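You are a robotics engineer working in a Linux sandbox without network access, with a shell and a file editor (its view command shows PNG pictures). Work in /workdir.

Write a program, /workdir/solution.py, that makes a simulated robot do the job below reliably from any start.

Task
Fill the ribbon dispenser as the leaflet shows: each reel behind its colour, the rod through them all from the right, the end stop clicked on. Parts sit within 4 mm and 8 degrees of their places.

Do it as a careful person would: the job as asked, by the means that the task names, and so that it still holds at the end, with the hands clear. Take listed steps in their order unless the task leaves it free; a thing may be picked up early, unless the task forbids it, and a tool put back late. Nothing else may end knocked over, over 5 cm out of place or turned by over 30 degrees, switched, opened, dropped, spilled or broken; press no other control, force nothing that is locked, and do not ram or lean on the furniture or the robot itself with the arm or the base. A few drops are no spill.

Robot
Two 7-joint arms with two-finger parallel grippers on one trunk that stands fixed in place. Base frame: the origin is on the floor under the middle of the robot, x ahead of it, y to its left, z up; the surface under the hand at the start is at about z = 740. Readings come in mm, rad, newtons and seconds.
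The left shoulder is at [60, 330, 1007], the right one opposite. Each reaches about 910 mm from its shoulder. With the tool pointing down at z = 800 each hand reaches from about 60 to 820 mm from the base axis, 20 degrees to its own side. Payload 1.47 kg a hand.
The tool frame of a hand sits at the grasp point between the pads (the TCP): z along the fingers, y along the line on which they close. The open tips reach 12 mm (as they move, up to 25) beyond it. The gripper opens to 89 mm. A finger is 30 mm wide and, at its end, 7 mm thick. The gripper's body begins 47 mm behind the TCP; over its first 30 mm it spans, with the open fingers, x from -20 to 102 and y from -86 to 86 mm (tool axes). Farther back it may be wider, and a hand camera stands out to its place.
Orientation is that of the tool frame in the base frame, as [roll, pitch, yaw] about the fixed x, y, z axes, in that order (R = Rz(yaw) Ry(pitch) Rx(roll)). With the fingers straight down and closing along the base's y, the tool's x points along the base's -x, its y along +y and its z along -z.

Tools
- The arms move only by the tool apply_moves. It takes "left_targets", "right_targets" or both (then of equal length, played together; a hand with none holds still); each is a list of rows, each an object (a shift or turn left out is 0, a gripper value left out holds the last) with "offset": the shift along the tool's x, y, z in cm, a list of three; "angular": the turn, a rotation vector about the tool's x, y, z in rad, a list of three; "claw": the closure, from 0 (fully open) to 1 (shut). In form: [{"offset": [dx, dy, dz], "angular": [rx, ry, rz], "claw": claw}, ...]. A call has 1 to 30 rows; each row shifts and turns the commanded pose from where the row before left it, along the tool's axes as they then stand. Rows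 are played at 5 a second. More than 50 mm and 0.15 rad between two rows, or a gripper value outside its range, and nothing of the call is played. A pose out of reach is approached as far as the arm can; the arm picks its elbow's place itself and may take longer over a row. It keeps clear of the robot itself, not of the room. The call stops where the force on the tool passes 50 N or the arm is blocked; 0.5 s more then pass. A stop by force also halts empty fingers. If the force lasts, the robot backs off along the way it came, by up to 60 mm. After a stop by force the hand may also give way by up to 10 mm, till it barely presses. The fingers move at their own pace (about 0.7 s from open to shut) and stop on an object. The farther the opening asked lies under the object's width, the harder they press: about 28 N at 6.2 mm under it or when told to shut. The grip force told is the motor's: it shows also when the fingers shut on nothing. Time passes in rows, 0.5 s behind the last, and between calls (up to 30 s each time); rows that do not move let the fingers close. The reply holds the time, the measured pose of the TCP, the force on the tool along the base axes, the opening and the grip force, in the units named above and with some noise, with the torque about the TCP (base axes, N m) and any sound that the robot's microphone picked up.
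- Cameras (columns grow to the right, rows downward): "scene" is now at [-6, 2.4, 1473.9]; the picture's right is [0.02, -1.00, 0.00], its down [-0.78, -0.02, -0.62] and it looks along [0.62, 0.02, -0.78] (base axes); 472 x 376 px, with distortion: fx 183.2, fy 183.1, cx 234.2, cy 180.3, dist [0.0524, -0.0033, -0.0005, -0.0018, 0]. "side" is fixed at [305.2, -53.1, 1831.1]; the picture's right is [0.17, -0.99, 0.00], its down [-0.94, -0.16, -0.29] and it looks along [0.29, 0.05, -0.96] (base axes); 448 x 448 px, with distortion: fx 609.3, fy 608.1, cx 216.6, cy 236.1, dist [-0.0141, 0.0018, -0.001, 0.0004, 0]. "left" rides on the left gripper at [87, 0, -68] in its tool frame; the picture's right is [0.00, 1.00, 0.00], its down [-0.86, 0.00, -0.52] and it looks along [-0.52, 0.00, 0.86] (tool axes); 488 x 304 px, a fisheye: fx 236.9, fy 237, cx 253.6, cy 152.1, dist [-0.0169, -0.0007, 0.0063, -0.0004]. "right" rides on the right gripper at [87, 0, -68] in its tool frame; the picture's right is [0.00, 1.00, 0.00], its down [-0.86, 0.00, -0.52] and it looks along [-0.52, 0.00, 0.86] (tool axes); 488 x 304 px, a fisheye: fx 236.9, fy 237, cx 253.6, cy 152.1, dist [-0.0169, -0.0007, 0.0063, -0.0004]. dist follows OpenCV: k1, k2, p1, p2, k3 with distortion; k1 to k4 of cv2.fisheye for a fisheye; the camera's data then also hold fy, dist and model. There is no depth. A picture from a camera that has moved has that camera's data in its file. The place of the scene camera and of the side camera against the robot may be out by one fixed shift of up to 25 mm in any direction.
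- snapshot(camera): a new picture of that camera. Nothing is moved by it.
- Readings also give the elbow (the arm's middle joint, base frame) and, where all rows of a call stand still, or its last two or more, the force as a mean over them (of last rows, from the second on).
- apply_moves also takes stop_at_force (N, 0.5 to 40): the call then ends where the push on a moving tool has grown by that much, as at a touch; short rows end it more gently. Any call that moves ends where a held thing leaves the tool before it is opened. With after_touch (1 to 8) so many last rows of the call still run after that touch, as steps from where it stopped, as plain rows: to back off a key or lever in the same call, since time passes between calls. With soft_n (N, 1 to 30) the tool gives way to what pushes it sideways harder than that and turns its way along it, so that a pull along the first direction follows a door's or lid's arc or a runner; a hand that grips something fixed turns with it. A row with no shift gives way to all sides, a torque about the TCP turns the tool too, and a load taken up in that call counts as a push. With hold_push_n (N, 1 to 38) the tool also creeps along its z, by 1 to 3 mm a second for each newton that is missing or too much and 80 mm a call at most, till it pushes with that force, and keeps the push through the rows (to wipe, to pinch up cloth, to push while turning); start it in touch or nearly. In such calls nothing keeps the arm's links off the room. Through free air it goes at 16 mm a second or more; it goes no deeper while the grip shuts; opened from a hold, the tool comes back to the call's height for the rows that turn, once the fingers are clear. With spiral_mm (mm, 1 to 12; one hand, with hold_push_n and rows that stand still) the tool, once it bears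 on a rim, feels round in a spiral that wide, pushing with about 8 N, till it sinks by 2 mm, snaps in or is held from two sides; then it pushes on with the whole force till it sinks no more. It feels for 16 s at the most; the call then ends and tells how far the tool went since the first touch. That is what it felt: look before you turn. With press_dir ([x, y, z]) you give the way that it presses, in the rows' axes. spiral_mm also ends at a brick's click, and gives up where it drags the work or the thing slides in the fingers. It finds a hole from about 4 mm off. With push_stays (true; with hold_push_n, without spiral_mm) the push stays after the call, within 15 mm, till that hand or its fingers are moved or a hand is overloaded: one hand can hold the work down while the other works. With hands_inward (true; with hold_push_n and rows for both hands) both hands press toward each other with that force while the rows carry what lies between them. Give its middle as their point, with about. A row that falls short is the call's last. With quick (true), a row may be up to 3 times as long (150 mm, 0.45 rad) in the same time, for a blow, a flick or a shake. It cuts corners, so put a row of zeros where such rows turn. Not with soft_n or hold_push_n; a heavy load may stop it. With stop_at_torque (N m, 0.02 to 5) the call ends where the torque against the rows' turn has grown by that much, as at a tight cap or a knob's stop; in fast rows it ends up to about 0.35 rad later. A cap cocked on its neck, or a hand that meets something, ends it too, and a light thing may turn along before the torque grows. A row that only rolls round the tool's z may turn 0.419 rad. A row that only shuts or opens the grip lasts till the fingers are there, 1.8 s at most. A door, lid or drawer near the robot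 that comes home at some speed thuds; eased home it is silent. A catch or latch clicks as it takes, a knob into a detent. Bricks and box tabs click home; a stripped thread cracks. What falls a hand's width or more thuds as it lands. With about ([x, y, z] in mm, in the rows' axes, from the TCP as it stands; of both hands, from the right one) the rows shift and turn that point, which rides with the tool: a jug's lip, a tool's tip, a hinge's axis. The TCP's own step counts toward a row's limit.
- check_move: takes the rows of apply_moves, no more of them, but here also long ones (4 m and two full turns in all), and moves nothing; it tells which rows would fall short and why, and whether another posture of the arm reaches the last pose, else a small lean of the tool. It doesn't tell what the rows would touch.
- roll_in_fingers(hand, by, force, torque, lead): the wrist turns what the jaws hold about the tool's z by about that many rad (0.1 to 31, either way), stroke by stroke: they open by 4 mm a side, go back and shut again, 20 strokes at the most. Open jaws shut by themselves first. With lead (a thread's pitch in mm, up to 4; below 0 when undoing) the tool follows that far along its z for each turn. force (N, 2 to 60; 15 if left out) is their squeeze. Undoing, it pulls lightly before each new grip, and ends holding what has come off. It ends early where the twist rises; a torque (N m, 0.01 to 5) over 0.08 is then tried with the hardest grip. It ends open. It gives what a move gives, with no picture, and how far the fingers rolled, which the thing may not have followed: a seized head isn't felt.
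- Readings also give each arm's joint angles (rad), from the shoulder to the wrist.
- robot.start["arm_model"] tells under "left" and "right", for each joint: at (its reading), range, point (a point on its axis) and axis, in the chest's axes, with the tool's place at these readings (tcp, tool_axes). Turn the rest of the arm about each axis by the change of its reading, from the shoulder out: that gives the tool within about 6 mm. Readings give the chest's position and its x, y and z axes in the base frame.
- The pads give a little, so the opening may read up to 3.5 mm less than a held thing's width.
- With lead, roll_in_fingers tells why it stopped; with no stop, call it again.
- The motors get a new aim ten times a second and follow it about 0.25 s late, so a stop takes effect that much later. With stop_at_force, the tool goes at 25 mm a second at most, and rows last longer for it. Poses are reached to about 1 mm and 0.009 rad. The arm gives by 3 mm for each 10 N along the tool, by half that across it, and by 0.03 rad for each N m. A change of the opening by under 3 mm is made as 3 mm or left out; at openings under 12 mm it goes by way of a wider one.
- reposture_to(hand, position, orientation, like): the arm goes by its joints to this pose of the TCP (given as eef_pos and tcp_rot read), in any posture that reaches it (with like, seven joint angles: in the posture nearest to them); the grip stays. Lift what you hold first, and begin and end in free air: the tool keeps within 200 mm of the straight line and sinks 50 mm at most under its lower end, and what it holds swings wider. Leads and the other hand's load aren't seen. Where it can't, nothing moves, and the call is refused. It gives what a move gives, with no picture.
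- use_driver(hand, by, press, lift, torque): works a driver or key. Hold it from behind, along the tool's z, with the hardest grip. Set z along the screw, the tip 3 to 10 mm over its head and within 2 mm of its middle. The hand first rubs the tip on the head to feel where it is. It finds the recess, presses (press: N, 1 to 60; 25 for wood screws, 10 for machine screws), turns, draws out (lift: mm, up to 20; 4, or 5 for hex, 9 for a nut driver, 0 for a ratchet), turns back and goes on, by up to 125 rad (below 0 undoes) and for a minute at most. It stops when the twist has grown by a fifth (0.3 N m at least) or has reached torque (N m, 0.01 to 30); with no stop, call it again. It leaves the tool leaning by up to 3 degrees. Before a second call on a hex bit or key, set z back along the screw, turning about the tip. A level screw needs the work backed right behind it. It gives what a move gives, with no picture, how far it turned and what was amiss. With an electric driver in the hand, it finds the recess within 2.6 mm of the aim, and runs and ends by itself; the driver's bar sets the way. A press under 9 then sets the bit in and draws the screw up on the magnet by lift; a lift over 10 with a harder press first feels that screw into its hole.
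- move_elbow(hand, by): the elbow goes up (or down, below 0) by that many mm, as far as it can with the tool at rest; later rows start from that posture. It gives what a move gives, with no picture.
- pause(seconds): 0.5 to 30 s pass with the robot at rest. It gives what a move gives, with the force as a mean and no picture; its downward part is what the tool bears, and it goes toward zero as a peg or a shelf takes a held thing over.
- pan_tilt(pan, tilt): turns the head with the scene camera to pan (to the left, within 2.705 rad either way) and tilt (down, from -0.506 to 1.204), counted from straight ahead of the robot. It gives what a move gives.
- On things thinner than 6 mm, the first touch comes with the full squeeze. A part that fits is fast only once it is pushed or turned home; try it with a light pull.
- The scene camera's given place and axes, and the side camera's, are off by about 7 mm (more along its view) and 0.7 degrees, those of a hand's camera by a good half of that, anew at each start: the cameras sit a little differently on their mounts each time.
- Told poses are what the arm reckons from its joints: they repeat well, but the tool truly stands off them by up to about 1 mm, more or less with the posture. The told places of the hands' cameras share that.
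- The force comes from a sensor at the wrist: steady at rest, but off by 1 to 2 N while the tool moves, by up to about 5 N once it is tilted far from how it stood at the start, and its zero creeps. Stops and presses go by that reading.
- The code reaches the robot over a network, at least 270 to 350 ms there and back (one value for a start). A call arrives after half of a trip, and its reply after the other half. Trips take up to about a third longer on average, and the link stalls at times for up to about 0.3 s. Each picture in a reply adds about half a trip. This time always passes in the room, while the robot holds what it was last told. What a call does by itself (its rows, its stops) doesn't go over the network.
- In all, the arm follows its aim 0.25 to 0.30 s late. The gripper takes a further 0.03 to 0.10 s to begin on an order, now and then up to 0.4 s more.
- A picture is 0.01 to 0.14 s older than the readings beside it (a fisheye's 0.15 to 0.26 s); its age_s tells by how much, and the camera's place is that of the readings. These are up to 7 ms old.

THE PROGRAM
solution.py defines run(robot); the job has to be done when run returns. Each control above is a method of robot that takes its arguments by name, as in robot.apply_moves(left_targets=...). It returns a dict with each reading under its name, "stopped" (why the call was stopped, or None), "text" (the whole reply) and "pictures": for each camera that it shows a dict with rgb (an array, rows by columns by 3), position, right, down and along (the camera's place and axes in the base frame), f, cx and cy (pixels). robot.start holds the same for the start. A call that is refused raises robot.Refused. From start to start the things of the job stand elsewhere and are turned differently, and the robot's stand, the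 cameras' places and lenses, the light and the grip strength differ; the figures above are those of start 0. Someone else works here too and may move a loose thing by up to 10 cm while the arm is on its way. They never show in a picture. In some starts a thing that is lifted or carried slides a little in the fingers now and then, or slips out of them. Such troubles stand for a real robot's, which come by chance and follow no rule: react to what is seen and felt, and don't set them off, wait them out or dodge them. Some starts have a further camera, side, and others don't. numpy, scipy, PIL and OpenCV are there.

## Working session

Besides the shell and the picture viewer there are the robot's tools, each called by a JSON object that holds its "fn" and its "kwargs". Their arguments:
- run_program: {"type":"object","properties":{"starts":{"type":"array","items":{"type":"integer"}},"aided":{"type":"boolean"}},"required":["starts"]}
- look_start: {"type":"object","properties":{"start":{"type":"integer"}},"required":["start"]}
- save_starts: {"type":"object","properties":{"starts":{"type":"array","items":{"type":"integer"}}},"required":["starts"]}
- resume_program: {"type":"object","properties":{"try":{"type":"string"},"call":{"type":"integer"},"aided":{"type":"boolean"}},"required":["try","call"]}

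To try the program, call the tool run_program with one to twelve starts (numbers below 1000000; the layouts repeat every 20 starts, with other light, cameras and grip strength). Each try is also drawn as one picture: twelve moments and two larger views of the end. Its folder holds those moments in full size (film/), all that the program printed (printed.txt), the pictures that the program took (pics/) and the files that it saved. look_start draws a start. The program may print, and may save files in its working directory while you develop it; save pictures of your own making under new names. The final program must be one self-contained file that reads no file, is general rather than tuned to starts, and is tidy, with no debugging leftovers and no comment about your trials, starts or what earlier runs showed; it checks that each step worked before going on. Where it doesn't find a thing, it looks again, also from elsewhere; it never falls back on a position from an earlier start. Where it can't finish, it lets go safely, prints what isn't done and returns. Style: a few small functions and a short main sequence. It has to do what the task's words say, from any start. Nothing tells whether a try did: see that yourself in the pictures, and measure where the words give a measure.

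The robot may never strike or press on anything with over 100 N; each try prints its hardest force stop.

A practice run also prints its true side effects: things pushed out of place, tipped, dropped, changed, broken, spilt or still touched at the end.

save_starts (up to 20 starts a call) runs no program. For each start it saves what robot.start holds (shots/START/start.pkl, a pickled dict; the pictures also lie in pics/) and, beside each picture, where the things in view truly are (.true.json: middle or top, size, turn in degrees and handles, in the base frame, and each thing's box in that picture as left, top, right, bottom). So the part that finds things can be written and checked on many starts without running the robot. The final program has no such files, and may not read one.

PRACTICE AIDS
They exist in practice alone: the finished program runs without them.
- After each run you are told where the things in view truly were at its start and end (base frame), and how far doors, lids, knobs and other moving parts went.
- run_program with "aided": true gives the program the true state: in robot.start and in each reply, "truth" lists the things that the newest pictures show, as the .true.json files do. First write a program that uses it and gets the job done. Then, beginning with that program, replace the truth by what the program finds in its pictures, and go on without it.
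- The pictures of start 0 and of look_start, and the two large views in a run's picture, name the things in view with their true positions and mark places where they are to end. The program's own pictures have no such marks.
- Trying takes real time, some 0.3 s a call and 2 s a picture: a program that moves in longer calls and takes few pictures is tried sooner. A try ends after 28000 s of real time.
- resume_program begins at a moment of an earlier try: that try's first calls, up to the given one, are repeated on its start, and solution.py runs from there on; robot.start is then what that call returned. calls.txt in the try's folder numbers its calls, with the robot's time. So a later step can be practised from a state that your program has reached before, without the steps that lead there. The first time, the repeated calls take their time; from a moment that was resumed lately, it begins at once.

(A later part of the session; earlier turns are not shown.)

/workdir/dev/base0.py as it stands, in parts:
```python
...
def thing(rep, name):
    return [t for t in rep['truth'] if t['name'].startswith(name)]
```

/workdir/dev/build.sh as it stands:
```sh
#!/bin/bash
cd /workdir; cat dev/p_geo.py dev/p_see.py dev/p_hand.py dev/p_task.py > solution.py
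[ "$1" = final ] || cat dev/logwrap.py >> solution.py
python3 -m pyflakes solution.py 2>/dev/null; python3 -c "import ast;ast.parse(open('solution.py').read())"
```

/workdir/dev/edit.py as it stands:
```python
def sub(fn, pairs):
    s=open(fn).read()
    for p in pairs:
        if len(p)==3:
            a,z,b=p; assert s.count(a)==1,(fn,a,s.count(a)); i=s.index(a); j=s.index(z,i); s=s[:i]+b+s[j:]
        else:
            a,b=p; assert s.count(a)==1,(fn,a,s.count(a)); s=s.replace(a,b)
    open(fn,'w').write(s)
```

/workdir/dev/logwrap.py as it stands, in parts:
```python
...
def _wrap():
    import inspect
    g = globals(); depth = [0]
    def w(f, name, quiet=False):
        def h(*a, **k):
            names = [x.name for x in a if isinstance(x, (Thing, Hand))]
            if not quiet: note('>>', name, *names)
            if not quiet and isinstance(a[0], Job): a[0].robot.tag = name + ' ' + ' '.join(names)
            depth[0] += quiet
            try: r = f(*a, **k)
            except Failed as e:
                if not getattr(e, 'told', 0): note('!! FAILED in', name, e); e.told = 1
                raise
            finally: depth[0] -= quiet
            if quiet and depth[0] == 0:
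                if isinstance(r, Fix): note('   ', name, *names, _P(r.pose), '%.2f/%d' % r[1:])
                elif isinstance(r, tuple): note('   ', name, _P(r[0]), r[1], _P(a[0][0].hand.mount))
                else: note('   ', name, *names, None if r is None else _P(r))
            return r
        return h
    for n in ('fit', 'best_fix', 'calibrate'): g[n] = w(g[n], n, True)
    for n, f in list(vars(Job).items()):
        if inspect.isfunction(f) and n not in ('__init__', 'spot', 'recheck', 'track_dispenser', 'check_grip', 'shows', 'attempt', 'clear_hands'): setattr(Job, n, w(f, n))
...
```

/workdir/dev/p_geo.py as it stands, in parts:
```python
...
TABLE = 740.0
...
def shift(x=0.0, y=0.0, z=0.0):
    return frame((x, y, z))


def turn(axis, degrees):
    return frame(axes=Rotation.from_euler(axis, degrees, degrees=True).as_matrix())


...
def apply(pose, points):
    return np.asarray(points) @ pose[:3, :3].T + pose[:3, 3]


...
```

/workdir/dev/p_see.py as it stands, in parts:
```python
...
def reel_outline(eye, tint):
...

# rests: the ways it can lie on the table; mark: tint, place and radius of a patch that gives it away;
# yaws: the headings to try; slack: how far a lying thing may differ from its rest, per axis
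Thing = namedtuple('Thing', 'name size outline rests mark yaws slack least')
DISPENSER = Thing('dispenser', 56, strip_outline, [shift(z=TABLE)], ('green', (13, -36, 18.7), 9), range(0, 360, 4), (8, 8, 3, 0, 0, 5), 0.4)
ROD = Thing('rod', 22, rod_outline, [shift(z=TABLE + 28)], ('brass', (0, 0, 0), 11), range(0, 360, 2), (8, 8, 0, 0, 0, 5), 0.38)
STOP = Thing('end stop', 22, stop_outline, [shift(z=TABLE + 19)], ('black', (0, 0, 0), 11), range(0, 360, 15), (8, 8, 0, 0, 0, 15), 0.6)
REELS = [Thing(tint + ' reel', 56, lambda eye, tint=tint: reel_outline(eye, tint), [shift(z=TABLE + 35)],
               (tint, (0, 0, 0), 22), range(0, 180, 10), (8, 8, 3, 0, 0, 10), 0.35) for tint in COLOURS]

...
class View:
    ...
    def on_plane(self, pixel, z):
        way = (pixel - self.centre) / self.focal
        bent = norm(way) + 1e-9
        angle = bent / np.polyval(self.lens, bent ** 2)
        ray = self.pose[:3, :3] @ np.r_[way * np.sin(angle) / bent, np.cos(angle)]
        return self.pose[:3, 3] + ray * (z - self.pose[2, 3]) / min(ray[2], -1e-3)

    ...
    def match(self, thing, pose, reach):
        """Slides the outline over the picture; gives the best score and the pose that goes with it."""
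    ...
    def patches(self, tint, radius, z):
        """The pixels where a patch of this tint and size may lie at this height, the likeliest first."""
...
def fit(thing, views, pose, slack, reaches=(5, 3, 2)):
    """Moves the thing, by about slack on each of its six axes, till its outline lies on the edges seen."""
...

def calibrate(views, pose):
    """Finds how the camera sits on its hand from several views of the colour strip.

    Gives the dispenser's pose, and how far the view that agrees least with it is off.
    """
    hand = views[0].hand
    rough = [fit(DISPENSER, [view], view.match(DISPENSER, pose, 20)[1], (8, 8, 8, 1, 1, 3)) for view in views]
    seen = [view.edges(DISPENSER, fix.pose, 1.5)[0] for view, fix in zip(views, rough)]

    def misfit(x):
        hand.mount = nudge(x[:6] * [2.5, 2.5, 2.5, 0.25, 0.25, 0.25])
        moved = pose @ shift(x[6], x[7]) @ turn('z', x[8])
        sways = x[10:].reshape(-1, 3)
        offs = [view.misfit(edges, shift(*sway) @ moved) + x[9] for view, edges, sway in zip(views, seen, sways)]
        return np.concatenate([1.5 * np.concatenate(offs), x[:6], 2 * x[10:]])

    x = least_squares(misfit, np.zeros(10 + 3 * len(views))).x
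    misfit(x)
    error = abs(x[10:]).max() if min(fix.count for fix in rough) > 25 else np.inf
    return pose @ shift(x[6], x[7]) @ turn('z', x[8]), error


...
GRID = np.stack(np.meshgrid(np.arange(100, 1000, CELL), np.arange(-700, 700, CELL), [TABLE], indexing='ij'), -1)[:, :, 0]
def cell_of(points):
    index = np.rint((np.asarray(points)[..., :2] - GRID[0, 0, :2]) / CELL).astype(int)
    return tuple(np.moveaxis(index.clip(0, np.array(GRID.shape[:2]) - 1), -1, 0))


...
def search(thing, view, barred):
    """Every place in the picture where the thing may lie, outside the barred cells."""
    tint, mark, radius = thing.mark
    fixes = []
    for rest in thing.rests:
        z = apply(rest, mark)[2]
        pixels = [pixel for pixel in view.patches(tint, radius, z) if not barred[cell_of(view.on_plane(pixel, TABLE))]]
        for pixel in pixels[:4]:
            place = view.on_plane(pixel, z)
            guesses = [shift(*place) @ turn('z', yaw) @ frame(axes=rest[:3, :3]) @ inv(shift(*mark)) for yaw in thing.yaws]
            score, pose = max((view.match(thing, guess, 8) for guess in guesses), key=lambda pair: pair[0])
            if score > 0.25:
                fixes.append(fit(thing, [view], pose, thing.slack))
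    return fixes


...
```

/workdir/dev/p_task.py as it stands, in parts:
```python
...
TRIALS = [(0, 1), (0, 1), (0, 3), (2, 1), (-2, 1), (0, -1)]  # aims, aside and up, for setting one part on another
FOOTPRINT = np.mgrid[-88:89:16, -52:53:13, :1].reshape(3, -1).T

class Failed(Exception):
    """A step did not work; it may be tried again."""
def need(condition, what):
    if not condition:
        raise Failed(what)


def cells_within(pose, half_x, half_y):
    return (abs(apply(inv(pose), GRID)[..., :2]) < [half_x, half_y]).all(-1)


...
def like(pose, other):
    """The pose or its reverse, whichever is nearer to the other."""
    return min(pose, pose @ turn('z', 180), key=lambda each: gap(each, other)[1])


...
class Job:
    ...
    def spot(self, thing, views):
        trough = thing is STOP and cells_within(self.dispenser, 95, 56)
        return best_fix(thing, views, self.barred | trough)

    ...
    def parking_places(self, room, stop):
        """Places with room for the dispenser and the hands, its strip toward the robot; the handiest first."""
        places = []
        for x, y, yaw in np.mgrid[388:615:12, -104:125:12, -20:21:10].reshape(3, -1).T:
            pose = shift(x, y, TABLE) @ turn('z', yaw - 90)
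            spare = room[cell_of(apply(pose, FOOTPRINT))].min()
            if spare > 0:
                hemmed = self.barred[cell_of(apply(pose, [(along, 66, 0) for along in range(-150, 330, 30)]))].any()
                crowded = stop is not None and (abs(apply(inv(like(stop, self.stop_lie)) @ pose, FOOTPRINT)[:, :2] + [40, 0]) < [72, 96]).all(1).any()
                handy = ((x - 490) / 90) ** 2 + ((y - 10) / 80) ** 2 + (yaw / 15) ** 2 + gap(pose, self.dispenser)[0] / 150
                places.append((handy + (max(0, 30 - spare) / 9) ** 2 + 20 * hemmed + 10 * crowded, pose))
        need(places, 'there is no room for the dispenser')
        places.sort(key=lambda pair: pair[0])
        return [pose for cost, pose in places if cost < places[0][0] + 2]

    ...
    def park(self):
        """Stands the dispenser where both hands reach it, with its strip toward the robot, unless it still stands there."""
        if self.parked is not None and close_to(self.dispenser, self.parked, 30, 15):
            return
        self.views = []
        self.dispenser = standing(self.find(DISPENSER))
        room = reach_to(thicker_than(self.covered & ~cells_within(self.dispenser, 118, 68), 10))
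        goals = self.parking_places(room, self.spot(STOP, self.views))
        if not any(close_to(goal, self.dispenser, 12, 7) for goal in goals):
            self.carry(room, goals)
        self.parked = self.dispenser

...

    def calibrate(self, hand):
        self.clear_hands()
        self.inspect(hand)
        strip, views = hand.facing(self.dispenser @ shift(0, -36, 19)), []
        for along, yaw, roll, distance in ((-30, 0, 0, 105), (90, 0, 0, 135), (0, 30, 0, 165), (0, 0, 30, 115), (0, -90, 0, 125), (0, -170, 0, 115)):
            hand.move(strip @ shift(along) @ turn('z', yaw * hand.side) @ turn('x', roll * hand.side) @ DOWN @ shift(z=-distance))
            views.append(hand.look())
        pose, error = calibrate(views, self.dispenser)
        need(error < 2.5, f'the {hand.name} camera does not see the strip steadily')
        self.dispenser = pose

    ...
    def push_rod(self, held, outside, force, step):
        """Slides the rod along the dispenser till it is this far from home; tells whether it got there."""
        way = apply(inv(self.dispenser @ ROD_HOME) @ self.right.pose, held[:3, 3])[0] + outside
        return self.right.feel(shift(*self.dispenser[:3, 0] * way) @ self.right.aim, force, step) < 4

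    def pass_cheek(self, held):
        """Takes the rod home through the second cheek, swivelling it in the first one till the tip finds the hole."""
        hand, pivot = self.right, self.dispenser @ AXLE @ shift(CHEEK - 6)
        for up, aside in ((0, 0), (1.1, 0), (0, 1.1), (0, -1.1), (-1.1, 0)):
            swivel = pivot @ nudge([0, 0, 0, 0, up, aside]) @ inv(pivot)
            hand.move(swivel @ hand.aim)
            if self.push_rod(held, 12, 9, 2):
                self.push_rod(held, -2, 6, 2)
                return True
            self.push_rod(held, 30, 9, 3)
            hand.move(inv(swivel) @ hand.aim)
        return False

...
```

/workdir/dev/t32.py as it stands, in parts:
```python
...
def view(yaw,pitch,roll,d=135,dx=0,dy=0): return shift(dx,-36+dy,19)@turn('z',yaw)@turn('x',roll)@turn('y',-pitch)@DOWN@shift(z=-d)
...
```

View /workdir/v/a.png

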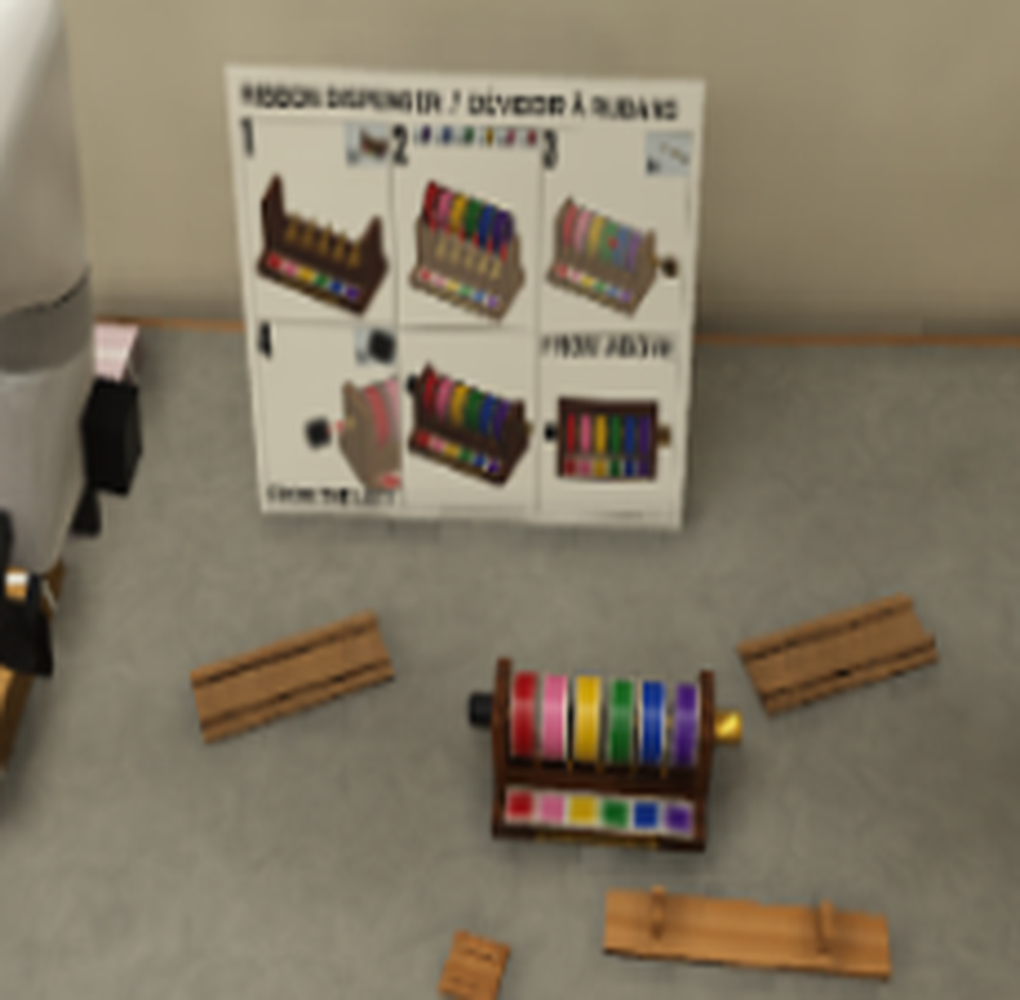

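```bash
cd /workdir/dev; python3 - <<'EOF'
from edit import sub
sub('p_see.py',[
("# rests: the ways it can lie on the table; mark: tint, place and radius of a patch that gives it away;\n# yaws: the headings to try; slack: how far a lying thing may differ from its rest, per axis\n",
 "# size: its width in the grip; height: of its middle over the table, at rest; mark: tint, place and radius of a patch\n# that gives it away; yaws: the headings to try; slack: its play in a fit, per axis; least: the merit that a fit needs\n"),
("'name size outline rests mark yaws slack least'","'name size outline height mark yaws slack least'"),
("strip_outline, [shift(z=TABLE)], ","strip_outline, 0, "),
("rod_outline, [shift(z=TABLE + 28)], ","rod_outline, 28, "),
("stop_outline, [shift(z=TABLE + 19)], ","stop_outline, 19, "),
("reel_outline(eye, tint), [shift(z=TABLE + 35)],\n","reel_outline(eye, tint), 35,\n"),
("    fixes = []\n    for rest in thing.rests:","    return fixes\n",
'''    z = TABLE + thing.height + mark[2]
    pixels = [pixel for pixel in view.patches(tint, radius, z) if not barred[cell_of(view.on_plane(pixel, TABLE))]]
    fixes = []
    for pixel in pixels[:4]:
        guesses = [shift(*view.on_plane(pixel, z)) @ turn('z', yaw) @ inv(shift(*mark)) for yaw in thing.yaws]
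        score, pose = max((view.match(thing, guess, 8) for guess in guesses), key=lambda pair: pair[0])
        if score > 0.25:
            fixes.append(fit(thing, [view], pose, thing.slack))
'''),
("def calibrate(views, pose):","def fit_mount(views, pose):"),
])
sub('p_task.py',[
("        pose, error = calibrate(views, self.dispenser)\n        need(error < 2.5, f'the {hand.name} camera does not see the strip steadily')\n",
 "        pose, error = fit_mount(views, self.dispenser)\n        if error > 2.5:\n            hand.mount = np.eye(4)\n            raise Failed(f'the {hand.name} camera does not see the strip steadily')\n"),
('''"""Takes the rod home through the second cheek, swivelling it in the first one till the tip finds the hole."""''',
 '''"""Takes the rod through the second cheek, swivelling it in the first one till the tip finds the hole."""'''),
("            if self.push_rod(held, 12, 9, 2):\n                self.push_rod(held, -2, 6, 2)\n                return True\n",
 "            if self.push_rod(held, 3, 9, 2):\n                return True\n"),
("""        for along, yaw, roll, distance in ((-30, 0, 0, 105), (90, 0, 0, 135), (0, 30, 0, 165), (0, 0, 30, 115), (0, -90, 0, 125), (0, -170, 0, 115)):
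""","""        for along, yaw, roll, distance in SIGHTS:
"""),
("FOOTPRINT = ","SIGHTS = [(-30, 0, 0, 105), (90, 0, 0, 135), (0, 30, 0, 165), (0, 0, 30, 115), (0, -90, 0, 125), (0, -170, 0, 115)]\nFOOTPRINT = "),
("""    def calibrate(self, hand):
""","""    def calibrate(self, hand):
        \"\"\"Finds how a camera sits on its hand by looking at the colour strip from several sides.\"\"\"
"""),
("""                crowded = stop is not None and (abs(apply(inv(like(stop, self.stop_lie)) @ pose, FOOTPRINT)[:, :2] + [40, 0]) < [72, 96]).all(1).any()
""","""                crowded = stop is not None and within(like(stop, self.stop_lie) @ shift(-40), 72, 96, apply(pose, FOOTPRINT)).any()
"""),
("""def cells_within(pose, half_x, half_y):
    return (abs(apply(inv(pose), GRID)[..., :2]) < [half_x, half_y]).all(-1)
""","""def within(pose, half_x, half_y, points=GRID):
    return (abs(apply(inv(pose), points)[..., :2]) < [half_x, half_y]).all(-1)
"""),
("thing is STOP and cells_within(","thing is STOP and within("),
("~cells_within(self","~within(self"),
])
sub('logwrap.py',[("('fit', 'best_fix', 'calibrate')","('fit', 'best_fix', 'fit_mount')")])
EOF
grep -n "rests\|cells_within" p_*.py; sed -n '/^def search/,/^def barred/p' p_see.py; ./build.sh
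```

```text
def search(thing, view, barred):
    """Every place in the picture where the thing may lie, outside the barred cells."""
    tint, mark, radius = thing.mark
    z = TABLE + thing.height + mark[2]
    pixels = [pixel for pixel in view.patches(tint, radius, z) if not barred[cell_of(view.on_plane(pixel, TABLE))]]
    fixes = []
    for pixel in pixels[:4]:
        guesses = [shift(*view.on_plane(pixel, z)) @ turn('z', yaw) @ inv(shift(*mark)) for yaw in thing.yaws]
        score, pose = max((view.match(thing, guess, 8) for guess in guesses), key=lambda pair: pair[0])
        if score > 0.25:
            fixes.append(fit(thing, [view], pose, thing.slack))
    return fixes


def barred_cells(covered):
```

{"fn": "run_program", "kwargs": {"starts": [72,73,74,75,76,77,78,79,80,81,82,83], "aided": true}}

```text
start 72: the program ran to its end; ended at 534 s after 280 calls; force stops 0; side effects: none; picture: runs/017_start72/film.png
truly, at the start (base frame, mm): ribbon dispenser middle [569.0, 55.0, 780.0], turned 9.0 degrees; pink satin reel middle [685.0, 390.0, 775.0], turned 79.0 degrees; yellow satin reel middle [674.0, 336.0, 775.0], turned 79.0 degrees; red satin reel middle [664.0, 282.0, 775.0], turned 79.0 degrees; purple satin reel middle [723.0, -100.0, 775.0], turned 61.0 degrees; green satin reel middle [697.0, -148.0, 775.0], turned 61.0 degrees; blue satin reel middle [671.0, -197.0, 775.0], turned 62.0 degrees; dispenser rod middle [467.0, -225.0, 768.0], turned -29.0 degrees; end stop middle [566.0, 287.0, 759.0], turned 153.0 degrees; notions box middle [380.0, -622.0, 800.0], turned 180.0 degrees; tissue paper pack middle [645.0, -560.0, 752.0], turned -93.0 degrees; cap rest middle [567.0, 286.0, 746.0], turned -116.0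 degrees
truly, at the end (base frame, mm): ribbon dispenser middle [510.0, 14.0, 780.0], turned -90.0 degrees; pink satin reel middle [517.0, 55.0, 798.0], turned 0.0 degrees; yellow satin reel middle [517.0, 29.0, 798.0], turned 0.0 degrees; red satin reel middle [517.0, 81.0, 798.0], turned 0.0 degrees; purple satin reel middle [517.0, -50.0, 798.0], turned 180.0 degrees; green satin reel middle [517.0, 3.0, 798.0], turned 180.0 degrees; blue satin reel middle [517.0, -24.0, 798.0], turned 180.0 degrees; dispenser rod middle [517.0, 9.0, 799.0], turned 0.0 degrees; end stop middle [517.0, 114.0, 799.0], turned 180.0 degrees; cap rest middle [567.0, 286.0, 746.0], turned -116.0 degrees; rod rest middle [470.0, -219.0, 755.0], turned -119.0 degrees; reel holder middle [677.0, 335.0, 746.0], turned -101.0 degrees; tissue paper pack middle [645.0, -560.0, 752.0], turned -93.0 degrees; notions box middle [380.0, -622.0, 800.0], turned 180.0 degrees; reel holder middle [697.0, -148.0, 746.0], turned -119.0 degrees; paper bag pack middle [645.0, 660.0, 755.0], turned -88.0 degrees
The dispenser is filled.

start 73: the program ran to its end; ended at 626 s after 333 calls; force stops 0; side effects: none; picture: runs/017_start73/film.png
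truly, at the start (base frame, mm): ribbon dispenser middle [609.0, 43.0, 780.0], turned -33.0 degrees; pink satin reel middle [644.0, 340.0, 775.0], turned 73.0 degrees; yellow satin reel middle [628.0, 287.0, 775.0], turned 73.0 degrees; red satin reel middle [612.0, 235.0, 775.0], turned 74.0 degrees; purple satin reel middle [645.0, -239.0, 775.0], turned 87.0 degrees; green satin reel middle [642.0, -294.0, 775.0], turned 87.0 degrees; blue satin reel middle [640.0, -349.0, 775.0], turned 87.0 degrees; dispenser rod middle [534.0, -223.0, 768.0], turned 3.0 degrees; end stop middle [435.0, 79.0, 759.0], turned -141.0 degrees; cap rest middle [435.0, 79.0, 746.0], turned -51.0 degrees; rod rest middle [533.0, -217.0, 755.0], turned -87.0 degrees; reel holder middle [628.0, 287.0, 746.0], turned -107.0 degrees; reel holder middle [642.0, -294.0, 746.0], turned -93.0 degrees
truly, at the end (base frame, mm): ribbon dispenser middle [583.0, 31.0, 780.0], turned -89.0 degrees; pink satin reel middle [590.0, 70.0, 798.0], turned 1.0 degrees; yellow satin reel middle [590.0, 46.0, 798.0], turned 1.0 degrees; red satin reel middle [589.0, 96.0, 798.0], turned 1.0 degrees; purple satin reel middle [591.0, -32.0, 798.0], turned 1.0 degrees; green satin reel middle [591.0, 19.0, 798.0], turned 1.0 degrees; blue satin reel middle [591.0, -7.0, 798.0], turned -179.0 degrees; dispenser rod middle [590.0, 26.0, 799.0], turned 1.0 degrees; end stop middle [588.0, 131.0, 799.0], turned -179.0 degrees; rod rest middle [533.0, -217.0, 755.0], turned -87.0 degrees; reel holder middle [629.0, 287.0, 746.0], turned -106.0 degrees; reel holder middle [641.0, -294.0, 746.0], turned -93.0 degrees; cap rest middle [435.0, 79.0, 746.0], turned -51.0 degrees; paper bag pack middle [645.0,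 610.0, 755.0], turned -88.0 degrees; tissue paper pack middle [645.0, -610.0, 752.0], turned -93.0 degrees; notions box middle [380.0, 672.0, 800.0], turned 0.0 degrees
Trouble: the dispenser has been moved.
The dispenser is filled.

start 74: the program ran to its end; ended at 607 s after 314 calls; force stops 0; side effects: none; picture: runs/017_start74/film.png
truly, at the start (base frame, mm): ribbon dispenser middle [551.0, 129.0, 780.0], turned 142.0 degrees; pink satin reel middle [627.0, 458.0, 775.0], turned 52.0 degrees; yellow satin reel middle [593.0, 415.0, 775.0], turned 52.0 degrees; red satin reel middle [559.0, 372.0, 775.0], turned 52.0 degrees; purple satin reel middle [556.0, -22.0, 775.0], turned 72.0 degrees; green satin reel middle [539.0, -75.0, 775.0], turned 72.0 degrees; blue satin reel middle [522.0, -127.0, 775.0], turned 72.0 degrees; dispenser rod middle [366.0, -97.0, 768.0], turned 14.0 degrees; end stop middle [422.0, 370.0, 759.0], turned -174.0 degrees; reel holder middle [539.0, -75.0, 746.0], turned -108.0 degrees; rod rest middle [363.0, -92.0, 755.0], turned -76.0 degrees; cap rest middle [422.0, 370.0, 746.0], turned -84.0 degrees; leaflet middle [840.0, 82.0, 873.0], turned -80.0 degrees; reel holder middle [593.0, 415.0, 746.0], turned -128.0 degrees
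truly, at the end (base frame, mm): ribbon dispenser middle [449.0, 102.0, 780.0], turned -90.0 degrees; pink satin reel middle [456.0, 140.0, 798.0], turned 0.0 degrees; yellow satin reel middle [456.0, 114.0, 798.0], turned 0.0 degrees; red satin reel middle [457.0, 165.0, 798.0], turned 0.0 degrees; purple satin reel middle [456.0, 38.0, 798.0], turned 180.0 degrees; green satin reel middle [456.0, 89.0, 798.0], turned 0.0 degrees; blue satin reel middle [456.0, 63.0, 798.0], turned 0.0 degrees; dispenser rod middle [456.0, 96.0, 799.0], turned 0.0 degrees; end stop middle [457.0, 201.0, 799.0], turned 180.0 degrees; cap rest middle [422.0, 370.0, 746.0], turned -84.0 degrees; reel holder middle [594.0, 414.0, 746.0], turned -128.0 degrees; tissue paper pack middle [595.0, -460.0, 752.0], turned -93.0 degrees; notions box middle [330.0, -522.0, 800.0], turned -180.0 degrees; reel holder middle [541.0, -75.0, 746.0], turned -108.0 degrees; rod rest middle [363.0, -92.0, 755.0], turned -76.0 degrees
Trouble: the left camera does not see the strip steadily.
The dispenser is filled.

start 75: the program ran to its end; ended at 592 s after 318 calls; force stops 0; side effects: none; picture: runs/017_start75/film.png
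truly, at the start (base frame, mm): ribbon dispenser middle [666.0, 118.0, 780.0], turned 41.0 degrees; pink satin reel middle [712.0, 435.0, 775.0], turned 64.0 degrees; yellow satin reel middle [687.0, 385.0, 775.0], turned 64.0 degrees; red satin reel middle [663.0, 336.0, 775.0], turned 64.0 degrees; purple satin reel middle [707.0, -64.0, 775.0], turned 101.0 degrees; green satin reel middle [718.0, -118.0, 775.0], turned 101.0 degrees; blue satin reel middle [728.0, -172.0, 775.0], turned 101.0 degrees; dispenser rod middle [626.0, -176.0, 768.0], turned -2.0 degrees; end stop middle [527.0, 267.0, 759.0], turned -165.0 degrees; notions box middle [430.0, -572.0, 800.0], turned 180.0 degrees; cap rest middle [528.0, 267.0, 746.0], turned -74.0 degrees; tissue paper pack middle [695.0, -510.0, 752.0], turned -93.0 degrees
truly, at the end (base frame, mm): ribbon dispenser middle [509.0, 19.0, 780.0], turned -90.0 degrees; pink satin reel middle [516.0, 58.0, 798.0], turned -180.0 degrees; yellow satin reel middle [516.0, 32.0, 798.0], turned -180.0 degrees; red satin reel middle [516.0, 84.0, 798.0], turned -180.0 degrees; purple satin reel middle [516.0, -45.0, 798.0], turned -180.0 degrees; green satin reel middle [516.0, 6.0, 798.0], turned -180.0 degrees; blue satin reel middle [516.0, -20.0, 798.0], turned -180.0 degrees; dispenser rod middle [516.0, 13.0, 799.0], turned 0.0 degrees; end stop middle [515.0, 118.0, 799.0], turned -180.0 degrees; cap rest middle [527.0, 267.0, 746.0], turned -74.0 degrees; notions box middle [430.0, -572.0, 800.0], turned 180.0 degrees; reel holder middle [686.0, 386.0, 746.0], turned -116.0 degrees; rod rest middle [626.0, -170.0, 755.0], turned -91.0 degrees; tissue paper pack middle [695.0, -510.0, 752.0], turned -93.0 degrees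; reel holder middle [720.0, -118.0, 746.0], turned -79.0 degrees
The dispenser is filled.

start 76: the program ran to its end; ended at 577 s after 294 calls; force stops 0; side effects: none; picture: runs/017_start76/film.png
truly, at the start (base frame, mm): ribbon dispenser middle [546.0, -88.0, 780.0], turned 155.0 degrees; pink satin reel middle [614.0, 239.0, 775.0], turned 90.0 degrees; yellow satin reel middle [615.0, 184.0, 775.0], turned 91.0 degrees; red satin reel middle [615.0, 129.0, 775.0], turned 91.0 degrees; purple satin reel middle [773.0, -271.0, 775.0], turned 57.0 degrees; green satin reel middle [743.0, -317.0, 775.0], turned 57.0 degrees; blue satin reel middle [712.0, -363.0, 775.0], turned 57.0 degrees; dispenser rod middle [463.0, -319.0, 768.0], turned 33.0 degrees; end stop middle [449.0, 140.0, 759.0], turned -167.0 degrees; rod rest middle [460.0, -315.0, 755.0], turned -57.0 degrees; cap rest middle [449.0, 140.0, 746.0], turned -77.0 degrees; reel holder middle [615.0, 184.0, 746.0], turned -89.0 degrees; reel holder middle [743.0, -317.0, 746.0], turned -123.0 degrees
truly, at the end (base frame, mm): ribbon dispenser middle [485.0, -6.0, 780.0], turned -90.0 degrees; pink satin reel middle [493.0, 33.0, 798.0], turned 180.0 degrees; yellow satin reel middle [493.0, 6.0, 798.0], turned 0.0 degrees; red satin reel middle [493.0, 59.0, 798.0], turned 180.0 degrees; purple satin reel middle [492.0, -71.0, 798.0], turned 180.0 degrees; green satin reel middle [493.0, -19.0, 798.0], turned 180.0 degrees; blue satin reel middle [492.0, -44.0, 798.0], turned 180.0 degrees; dispenser rod middle [492.0, -11.0, 799.0], turned 0.0 degrees; end stop middle [492.0, 94.0, 799.0], turned 180.0 degrees; rod rest middle [460.0, -315.0, 755.0],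 turned -57.0 degrees; reel holder middle [614.0, 184.0, 746.0], turned -89.0 degrees; cap rest middle [449.0, 140.0, 746.0], turned -77.0 degrees; reel holder middle [740.0, -316.0, 746.0], turned -123.0 degrees; paper bag pack middle [645.0, 560.0, 755.0], turned -88.0 degrees; notions box middle [380.0, 622.0, 800.0], turned 0.0 degrees; tissue paper pack middle [645.0, -660.0, 752.0], turned -93.0 degrees
Trouble: the dispenser is no longer where it was.
The dispenser is filled.

start 77: the program ran to its end; ended at 524 s after 276 calls; force stops 0; side effects: none; picture: runs/017_start77/film.png
truly, at the start (base frame, mm): ribbon dispenser middle [580.0, 100.0, 780.0], turned 123.0 degrees; pink satin reel middle [664.0, 454.0, 775.0], turned 70.0 degrees; yellow satin reel middle [645.0, 402.0, 775.0], turned 70.0 degrees; red satin reel middle [626.0, 350.0, 775.0], turned 70.0 degrees; purple satin reel middle [698.0, -64.0, 775.0], turned 106.0 degrees; green satin reel middle [713.0, -117.0, 775.0], turned 106.0 degrees; blue satin reel middle [729.0, -170.0, 775.0], turned 106.0 degrees; dispenser rod middle [514.0, -160.0, 768.0], turned 11.0 degrees; end stop middle [442.0, 290.0, 759.0], turned -168.0 degrees; notions box middle [380.0, -572.0, 800.0], turned 180.0 degrees; tissue paper pack middle [645.0, -510.0, 752.0], turned -93.0 degrees; cap rest middle [443.0, 290.0, 746.0], turned -78.0 degrees
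truly, at the end (base frame, mm): ribbon dispenser middle [520.0, 73.0, 780.0], turned -90.0 degrees; pink satin reel middle [528.0, 111.0, 798.0], turned 0.0 degrees; yellow satin reel middle [528.0, 85.0, 798.0], turned 0.0 degrees; red satin reel middle [528.0, 138.0, 798.0], turned 0.0 degrees; purple satin reel middle [528.0, 9.0, 798.0], turned -180.0 degrees; green satin reel middle [528.0, 60.0, 798.0], turned -180.0 degrees; blue satin reel middle [528.0, 35.0, 798.0], turned -180.0 degrees; dispenser rod middle [527.0, 67.0, 799.0], turned 0.0 degrees; end stop middle [527.0, 172.0, 799.0], turned -180.0 degrees; cap rest middle [443.0, 290.0, 746.0], turned -78.0 degrees; reel holder middle [646.0, 402.0, 746.0], turned -110.0 degrees; rod rest middle [512.0, -154.0, 755.0], turned -79.0 degrees; notions box middle [380.0, -572.0, 800.0], turned 180.0 degrees; tissue paper pack middle [645.0, -510.0, 752.0], turned -93.0 degrees; reel holder middle [713.0, -117.0, 746.0], turned -74.0 degrees
The dispenser is filled.

start 78: the program ran to its end; ended at 512 s after 267 calls; force stops 0; side effects: none; picture: runs/017_start78/film.png
truly, at the start (base frame, mm): ribbon dispenser middle [637.0, -5.0, 780.0], turned 131.0 degrees; pink satin reel middle [646.0, 320.0, 775.0], turned 113.0 degrees; yellow satin reel middle [668.0, 270.0, 775.0], turned 113.0 degrees; red satin reel middle [689.0, 219.0, 775.0], turned 113.0 degrees; purple satin reel middle [682.0, -176.0, 775.0], turned 109.0 degrees; green satin reel middle [700.0, -228.0, 775.0], turned 109.0 degrees; blue satin reel middle [719.0, -280.0, 775.0], turned 110.0 degrees; dispenser rod middle [461.0, -129.0, 768.0], turned -4.0 degrees; end stop middle [430.0, 87.0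, 759.0], turned 164.0 degrees; reel holder middle [700.0, -228.0, 746.0], turned -71.0 degrees; rod rest middle [461.0, -124.0, 755.0], turned -93.0 degrees; cap rest middle [431.0, 87.0, 746.0], turned -105.0 degrees; reel holder middle [668.0, 270.0, 746.0], turned -67.0 degrees; tissue paper pack middle [645.0, -610.0, 752.0], turned -93.0 degrees
truly, at the end (base frame, mm): ribbon dispenser middle [593.0, 5.0, 780.0], turned -90.0 degrees; pink satin reel middle [600.0, 45.0, 798.0], turned 0.0 degrees; yellow satin reel middle [600.0, 19.0, 798.0], turned 0.0 degrees; red satin reel middle [600.0, 71.0, 798.0], turned 0.0 degrees; purple satin reel middle [600.0, -59.0, 798.0], turned 180.0 degrees; green satin reel middle [600.0, -7.0, 798.0], turned 0.0 degrees; blue satin reel middle [600.0, -33.0, 798.0], turned 180.0 degrees; dispenser rod middle [599.0, -1.0, 799.0], turned 0.0 degrees; end stop middle [600.0, 104.0, 799.0], turned 180.0 degrees; reel holder middle [668.0, 270.0, 746.0], turned -67.0 degrees; rod rest middle [461.0, -124.0, 755.0], turned -93.0 degrees; reel holder middle [702.0, -227.0, 746.0], turned -71.0 degrees; cap rest middle [431.0, 87.0, 746.0], turned -105.0 degrees; paper bag pack middle [645.0, 610.0, 755.0], turned -88.0 degrees; tissue paper pack middle [645.0, -610.0, 752.0], turned -93.0 degrees; notions box middle [380.0, -672.0, 800.0], turned 180.0 degrees
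The dispenser is filled.

start 79: the program ran to its end; ended at 523 s after 272 calls; force stops 0; side effects: none; picture: runs/017_start79/film.png
truly, at the start (base frame, mm): ribbon dispenser middle [667.0, 0.0, 780.0], turned -118.0 degrees; pink satin reel middle [624.0, 324.0, 775.0], turned 99.0 degrees; yellow satin reel middle [633.0, 270.0, 775.0], turned 100.0 degrees; red satin reel middle [642.0, 215.0, 775.0], turned 100.0 degrees; purple satin reel middle [692.0, -200.0, 775.0], turned 81.0 degrees; green satin reel middle [683.0, -254.0, 775.0], turned 81.0 degrees; blue satin reel middle [674.0, -308.0, 775.0], turned 81.0 degrees; dispenser rod middle [572.0, -311.0, 768.0], turned -2.0 degrees; end stop middle [478.0, 128.0, 759.0], turned -155.0 degrees; notions box middle [380.0, -672.0, 800.0], turned 180.0 degrees; cap rest middle [479.0, 129.0, 746.0], turned -65.0 degrees; reel holder middle [633.0, 270.0, 746.0], turned -80.0 degrees; tissue paper pack middle [645.0, -610.0, 752.0], turned -93.0 degrees
truly, at the end (base frame, mm): ribbon dispenser middle [521.0, -19.0, 780.0], turned -90.0 degrees; pink satin reel middle [528.0, 20.0, 798.0], turned 180.0 degrees; yellow satin reel middle [528.0, -6.0, 798.0], turned 180.0 degrees; red satin reel middle [528.0, 46.0, 798.0], turned 0.0 degrees; purple satin reel middle [528.0, -83.0, 798.0], turned 180.0 degrees; green satin reel middle [528.0, -31.0, 798.0], turned 180.0 degrees; blue satin reel middle [528.0, -58.0, 798.0], turned 180.0 degrees; dispenser rod middle [528.0, -24.0, 799.0], turned 0.0 degrees; end stop middle [527.0, 81.0, 799.0], turned -180.0 degrees; rod rest middle [571.0, -305.0, 755.0], turned -92.0 degrees; reel holder middle [631.0, 269.0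, 746.0], turned -80.0 degrees; reel holder middle [681.0, -254.0, 746.0], turned -99.0 degrees; cap rest middle [478.0, 128.0, 746.0], turned -65.0 degrees; paper bag pack middle [645.0, 610.0, 755.0], turned -88.0 degrees; tissue paper pack middle [645.0, -610.0, 752.0], turned -93.0 degrees; notions box middle [380.0, 672.0, 800.0], turned 0.0 degrees
The dispenser is filled.

start 80: the program ran to its end; ended at 552 s after 285 calls; force stops 0; side effects: none; picture: runs/017_start80/film.png
truly, at the start (base frame, mm): ribbon dispenser middle [623.0, 28.0, 780.0], turned -15.0 degrees; pink satin reel middle [655.0, 303.0, 775.0], turned 58.0 degrees; yellow satin reel middle [626.0, 256.0, 775.0], turned 58.0 degrees; red satin reel middle [597.0, 209.0, 775.0], turned 58.0 degrees; purple satin reel middle [651.0, -145.0, 775.0], turned 86.0 degrees; green satin reel middle [647.0, -200.0, 775.0], turned 86.0 degrees; blue satin reel middle [643.0, -255.0, 775.0], turned 86.0 degrees; dispenser rod middle [418.0, -178.0, 768.0], turned -14.0 degrees; end stop middle [464.0, 134.0, 759.0], turned -178.0 degrees; rod rest middle [419.0, -172.0, 755.0], turned -104.0 degrees; cap rest middle [465.0, 134.0, 746.0], turned -87.0 degrees; reel holder middle [647.0, -200.0, 746.0], turned -94.0 degrees; reel holder middle [626.0, 256.0, 746.0], turned -122.0 degrees
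truly, at the end (base frame, mm): ribbon dispenser middle [557.0, -8.0, 780.0], turned -90.0 degrees; pink satin reel middle [564.0, 33.0, 798.0], turned 0.0 degrees; yellow satin reel middle [564.0, 7.0, 798.0], turned 0.0 degrees; red satin reel middle [564.0, 59.0, 798.0], turned -180.0 degrees; purple satin reel middle [565.0, -72.0, 798.0], turned 0.0 degrees; green satin reel middle [564.0, -19.0, 798.0], turned 0.0 degrees; blue satin reel middle [564.0, -45.0, 798.0], turned 0.0 degrees; dispenser rod middle [564.0, -13.0, 799.0], turned 0.0 degrees; end stop middle [563.0, 92.0, 799.0], turned -180.0 degrees; reel holder middle [625.0, 257.0, 746.0], turned -122.0 degrees; rod rest middle [419.0, -172.0, 755.0], turned -104.0 degrees; reel holder middle [648.0, -200.0, 746.0], turned -94.0 degrees; cap rest middle [465.0, 134.0, 746.0], turned -87.0 degrees; tissue paper pack middle [595.0, -560.0, 752.0], turned -93.0 degrees; notions box middle [330.0, -622.0, 800.0], turned 180.0 degrees; paper bag pack middle [595.0, 660.0, 755.0], turned -88.0 degrees
The dispenser is filled.

start 81: the program ran to its end; ended at 554 s after 282 calls; force stops 0; side effects: none; picture: runs/017_start81/film.png
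truly, at the start (base frame, mm): ribbon dispenser middle [629.0, -1.0, 780.0], turned -33.0 degrees; pink satin reel middle [672.0, 296.0, 775.0], turned 54.0 degrees; yellow satin reel middle [640.0, 251.0, 775.0], turned 54.0 degrees; red satin reel middle [609.0, 207.0, 775.0], turned 55.0 degrees; purple satin reel middle [597.0, -179.0, 775.0], turned 126.0 degrees; green satin reel middle [629.0, -223.0, 775.0], turned 126.0 degrees; blue satin reel middle [661.0, -268.0, 775.0], turned 126.0 degrees; dispenser rod middle [477.0, -291.0, 768.0], turned -10.0 degrees; end stop middle [425.0, 84.0, 759.0], turned 179.0 degrees; rod rest middle [477.0, -285.0, 755.0], turned -100.0 degrees; cap rest middle [426.0, 84.0, 746.0], turned -90.0 degrees; reel holder middle [629.0, -223.0, 746.0], turned -54.0 degrees; reel holder middle [640.0, 251.0, 746.0], turned -126.0 degrees
truly, at the end (base frame, mm): ribbon dispenser middle [584.0, -4.0, 780.0], turned -90.0 degrees; pink satin reel middle [592.0, 36.0, 798.0], turned 180.0 degrees; yellow satin reel middle [592.0, 10.0, 798.0], turned 180.0 degrees; red satin reel middle [592.0, 62.0, 798.0], turned 180.0 degrees; purple satin reel middle [591.0, -68.0, 798.0], turned 180.0 degrees; green satin reel middle [591.0, -17.0, 798.0], turned 0.0 degrees; blue satin reel middle [591.0, -43.0, 798.0], turned 0.0 degrees; dispenser rod middle [591.0, -10.0, 799.0], turned 0.0 degrees; end stop middle [592.0, 95.0, 799.0], turned 180.0 degrees; rod rest middle [477.0, -285.0, 755.0], turned -100.0 degrees; reel holder middle [640.0, 252.0, 746.0], turned -126.0 degrees; reel holder middle [631.0, -222.0, 746.0], turned -54.0 degrees; cap rest middle [425.0, 84.0, 746.0], turned -91.0 degrees; paper bag pack middle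 [645.0, 610.0, 755.0], turned -88.0 degrees; tissue paper pack middle [645.0, -610.0, 752.0], turned -93.0 degrees; notions box middle [380.0, 672.0, 800.0], turned 0.0 degrees
The dispenser is filled.

start 82: the program ran to its end; ended at 587 s after 305 calls; force stops 1, the hardest at 51 N; side effects: none; picture: runs/017_start82/film.png
truly, at the start (base frame, mm): ribbon dispenser middle [641.0, -78.0, 780.0], turned 175.0 degrees; pink satin reel middle [635.0, 295.0, 775.0], turned 119.0 degrees; yellow satin reel middle [662.0, 247.0, 775.0], turned 119.0 degrees; red satin reel middle [689.0, 199.0, 775.0], turned 119.0 degrees; purple satin reel middle [566.0, -228.0, 775.0], turned 60.0 degrees; green satin reel middle [539.0, -276.0, 775.0], turned 60.0 degrees; blue satin reel middle [512.0, -323.0, 775.0], turned 60.0 degrees; dispenser rod middle [409.0, -218.0, 768.0], turned 4.0 degrees; end stop middle [501.0, 106.0, 759.0], turned -146.0 degrees; cap rest middle [502.0, 106.0, 746.0], turned -55.0 degrees; rod rest middle [408.0, -213.0, 755.0], turned -86.0 degrees; reel holder middle [539.0, -276.0, 746.0], turned -120.0 degrees; reel holder middle [662.0, 247.0, 746.0], turned -61.0 degrees
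truly, at the end (base frame, mm): ribbon dispenser middle [534.0, -45.0, 780.0], turned -90.0 degrees; pink satin reel middle [542.0, -7.0, 798.0], turned 180.0 degrees; yellow satin reel middle [542.0, -33.0, 798.0], turned 180.0 degrees; red satin reel middle [542.0, 19.0, 798.0], turned 180.0 degrees; purple satin reel middle [541.0, -112.0, 798.0], turned 0.0 degrees; green satin reel middle [541.0, -58.0, 798.0], turned 180.0 degrees; blue satin reel middle [541.0, -84.0, 798.0], turned 180.0 degrees; dispenser rod middle [542.0, -50.0, 799.0], turned 0.0 degrees; end stop middle [543.0, 56.0, 799.0], turned 0.0 degrees; reel holder middle [538.0, -275.0, 746.0], turned -120.0 degrees; rod rest middle [408.0, -213.0, 755.0], turned -86.0 degrees; reel holder middle [662.0, 247.0, 746.0], turned -61.0 degrees; cap rest middle [502.0, 106.0, 746.0], turned -55.0 degrees; paper bag pack middle [645.0, 560.0, 755.0], turned -88.0 degrees; notions box middle [380.0, 622.0, 800.0], turned 0.0 degrees; tissue paper pack middle [645.0, -660.0, 752.0], turned -93.0 degrees
Trouble: the end stop has not clicked on.
The dispenser is filled.

start 83: the program ran to its end; ended at 518 s after 280 calls; force stops 0; side effects: none; picture: runs/017_start83/film.png
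truly, at the start (base frame, mm): ribbon dispenser middle [500.0, 55.0, 780.0], turned -169.0 degrees; pink satin reel middle [602.0, 319.0, 775.0], turned 110.0 degrees; yellow satin reel middle [621.0, 268.0, 775.0], turned 110.0 degrees; red satin reel middle [641.0, 216.0, 775.0], turned 111.0 degrees; purple satin reel middle [630.0, -125.0, 775.0], turned 98.0 degrees; green satin reel middle [638.0, -179.0, 775.0], turned 98.0 degrees; blue satin reel middle [647.0, -234.0, 775.0], turned 98.0 degrees; dispenser rod middle [441.0, -150.0, 768.0], turned 14.0 degrees; end stop middle [475.0, 195.0, 759.0], turned -149.0 degrees; cap rest middle [476.0, 195.0, 746.0], turned -58.0 degrees; rod rest middle [439.0, -145.0, 755.0], turned -76.0 degrees; reel holder middle [621.0, 268.0, 746.0], turned -70.0 degrees; reel holder middle [638.0, -179.0, 746.0], turned -82.0 degrees
truly, at the end (base frame, mm): ribbon dispenser middle [534.0, 34.0, 780.0], turned -89.0 degrees; pink satin reel middle [541.0, 73.0, 798.0], turned -179.0 degrees; yellow satin reel middle [541.0, 48.0, 798.0], turned -179.0 degrees; red satin reel middle [541.0, 98.0, 798.0], turned 1.0 degrees; purple satin reel middle [542.0, -30.0, 798.0], turned 1.0 degrees; green satin reel middle [542.0, 22.0, 798.0], turned 1.0 degrees; blue satin reel middle [542.0, -4.0, 798.0], turned 1.0 degrees; dispenser rod middle [541.0, 29.0, 799.0], turned 0.0 degrees; end stop middle [541.0, 134.0, 799.0], turned -180.0 degrees; reel holder middle [621.0, 268.0, 746.0], turned -69.0 degrees; cap rest middle [474.0, 194.0, 746.0], turned -58.0 degrees; rod rest middle [439.0, -145.0, 755.0], turned -76.0 degrees; reel holder middle [639.0, -179.0, 746.0], turned -82.0 degrees; paper bag pack middle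 [645.0, 610.0, 755.0], turned -88.0 degrees; tissue paper pack middle [645.0, -610.0, 752.0], turned -93.0 degrees; notions box middle [380.0, 672.0, 800.0], turned 0.0 degrees
The dispenser is filled.
```

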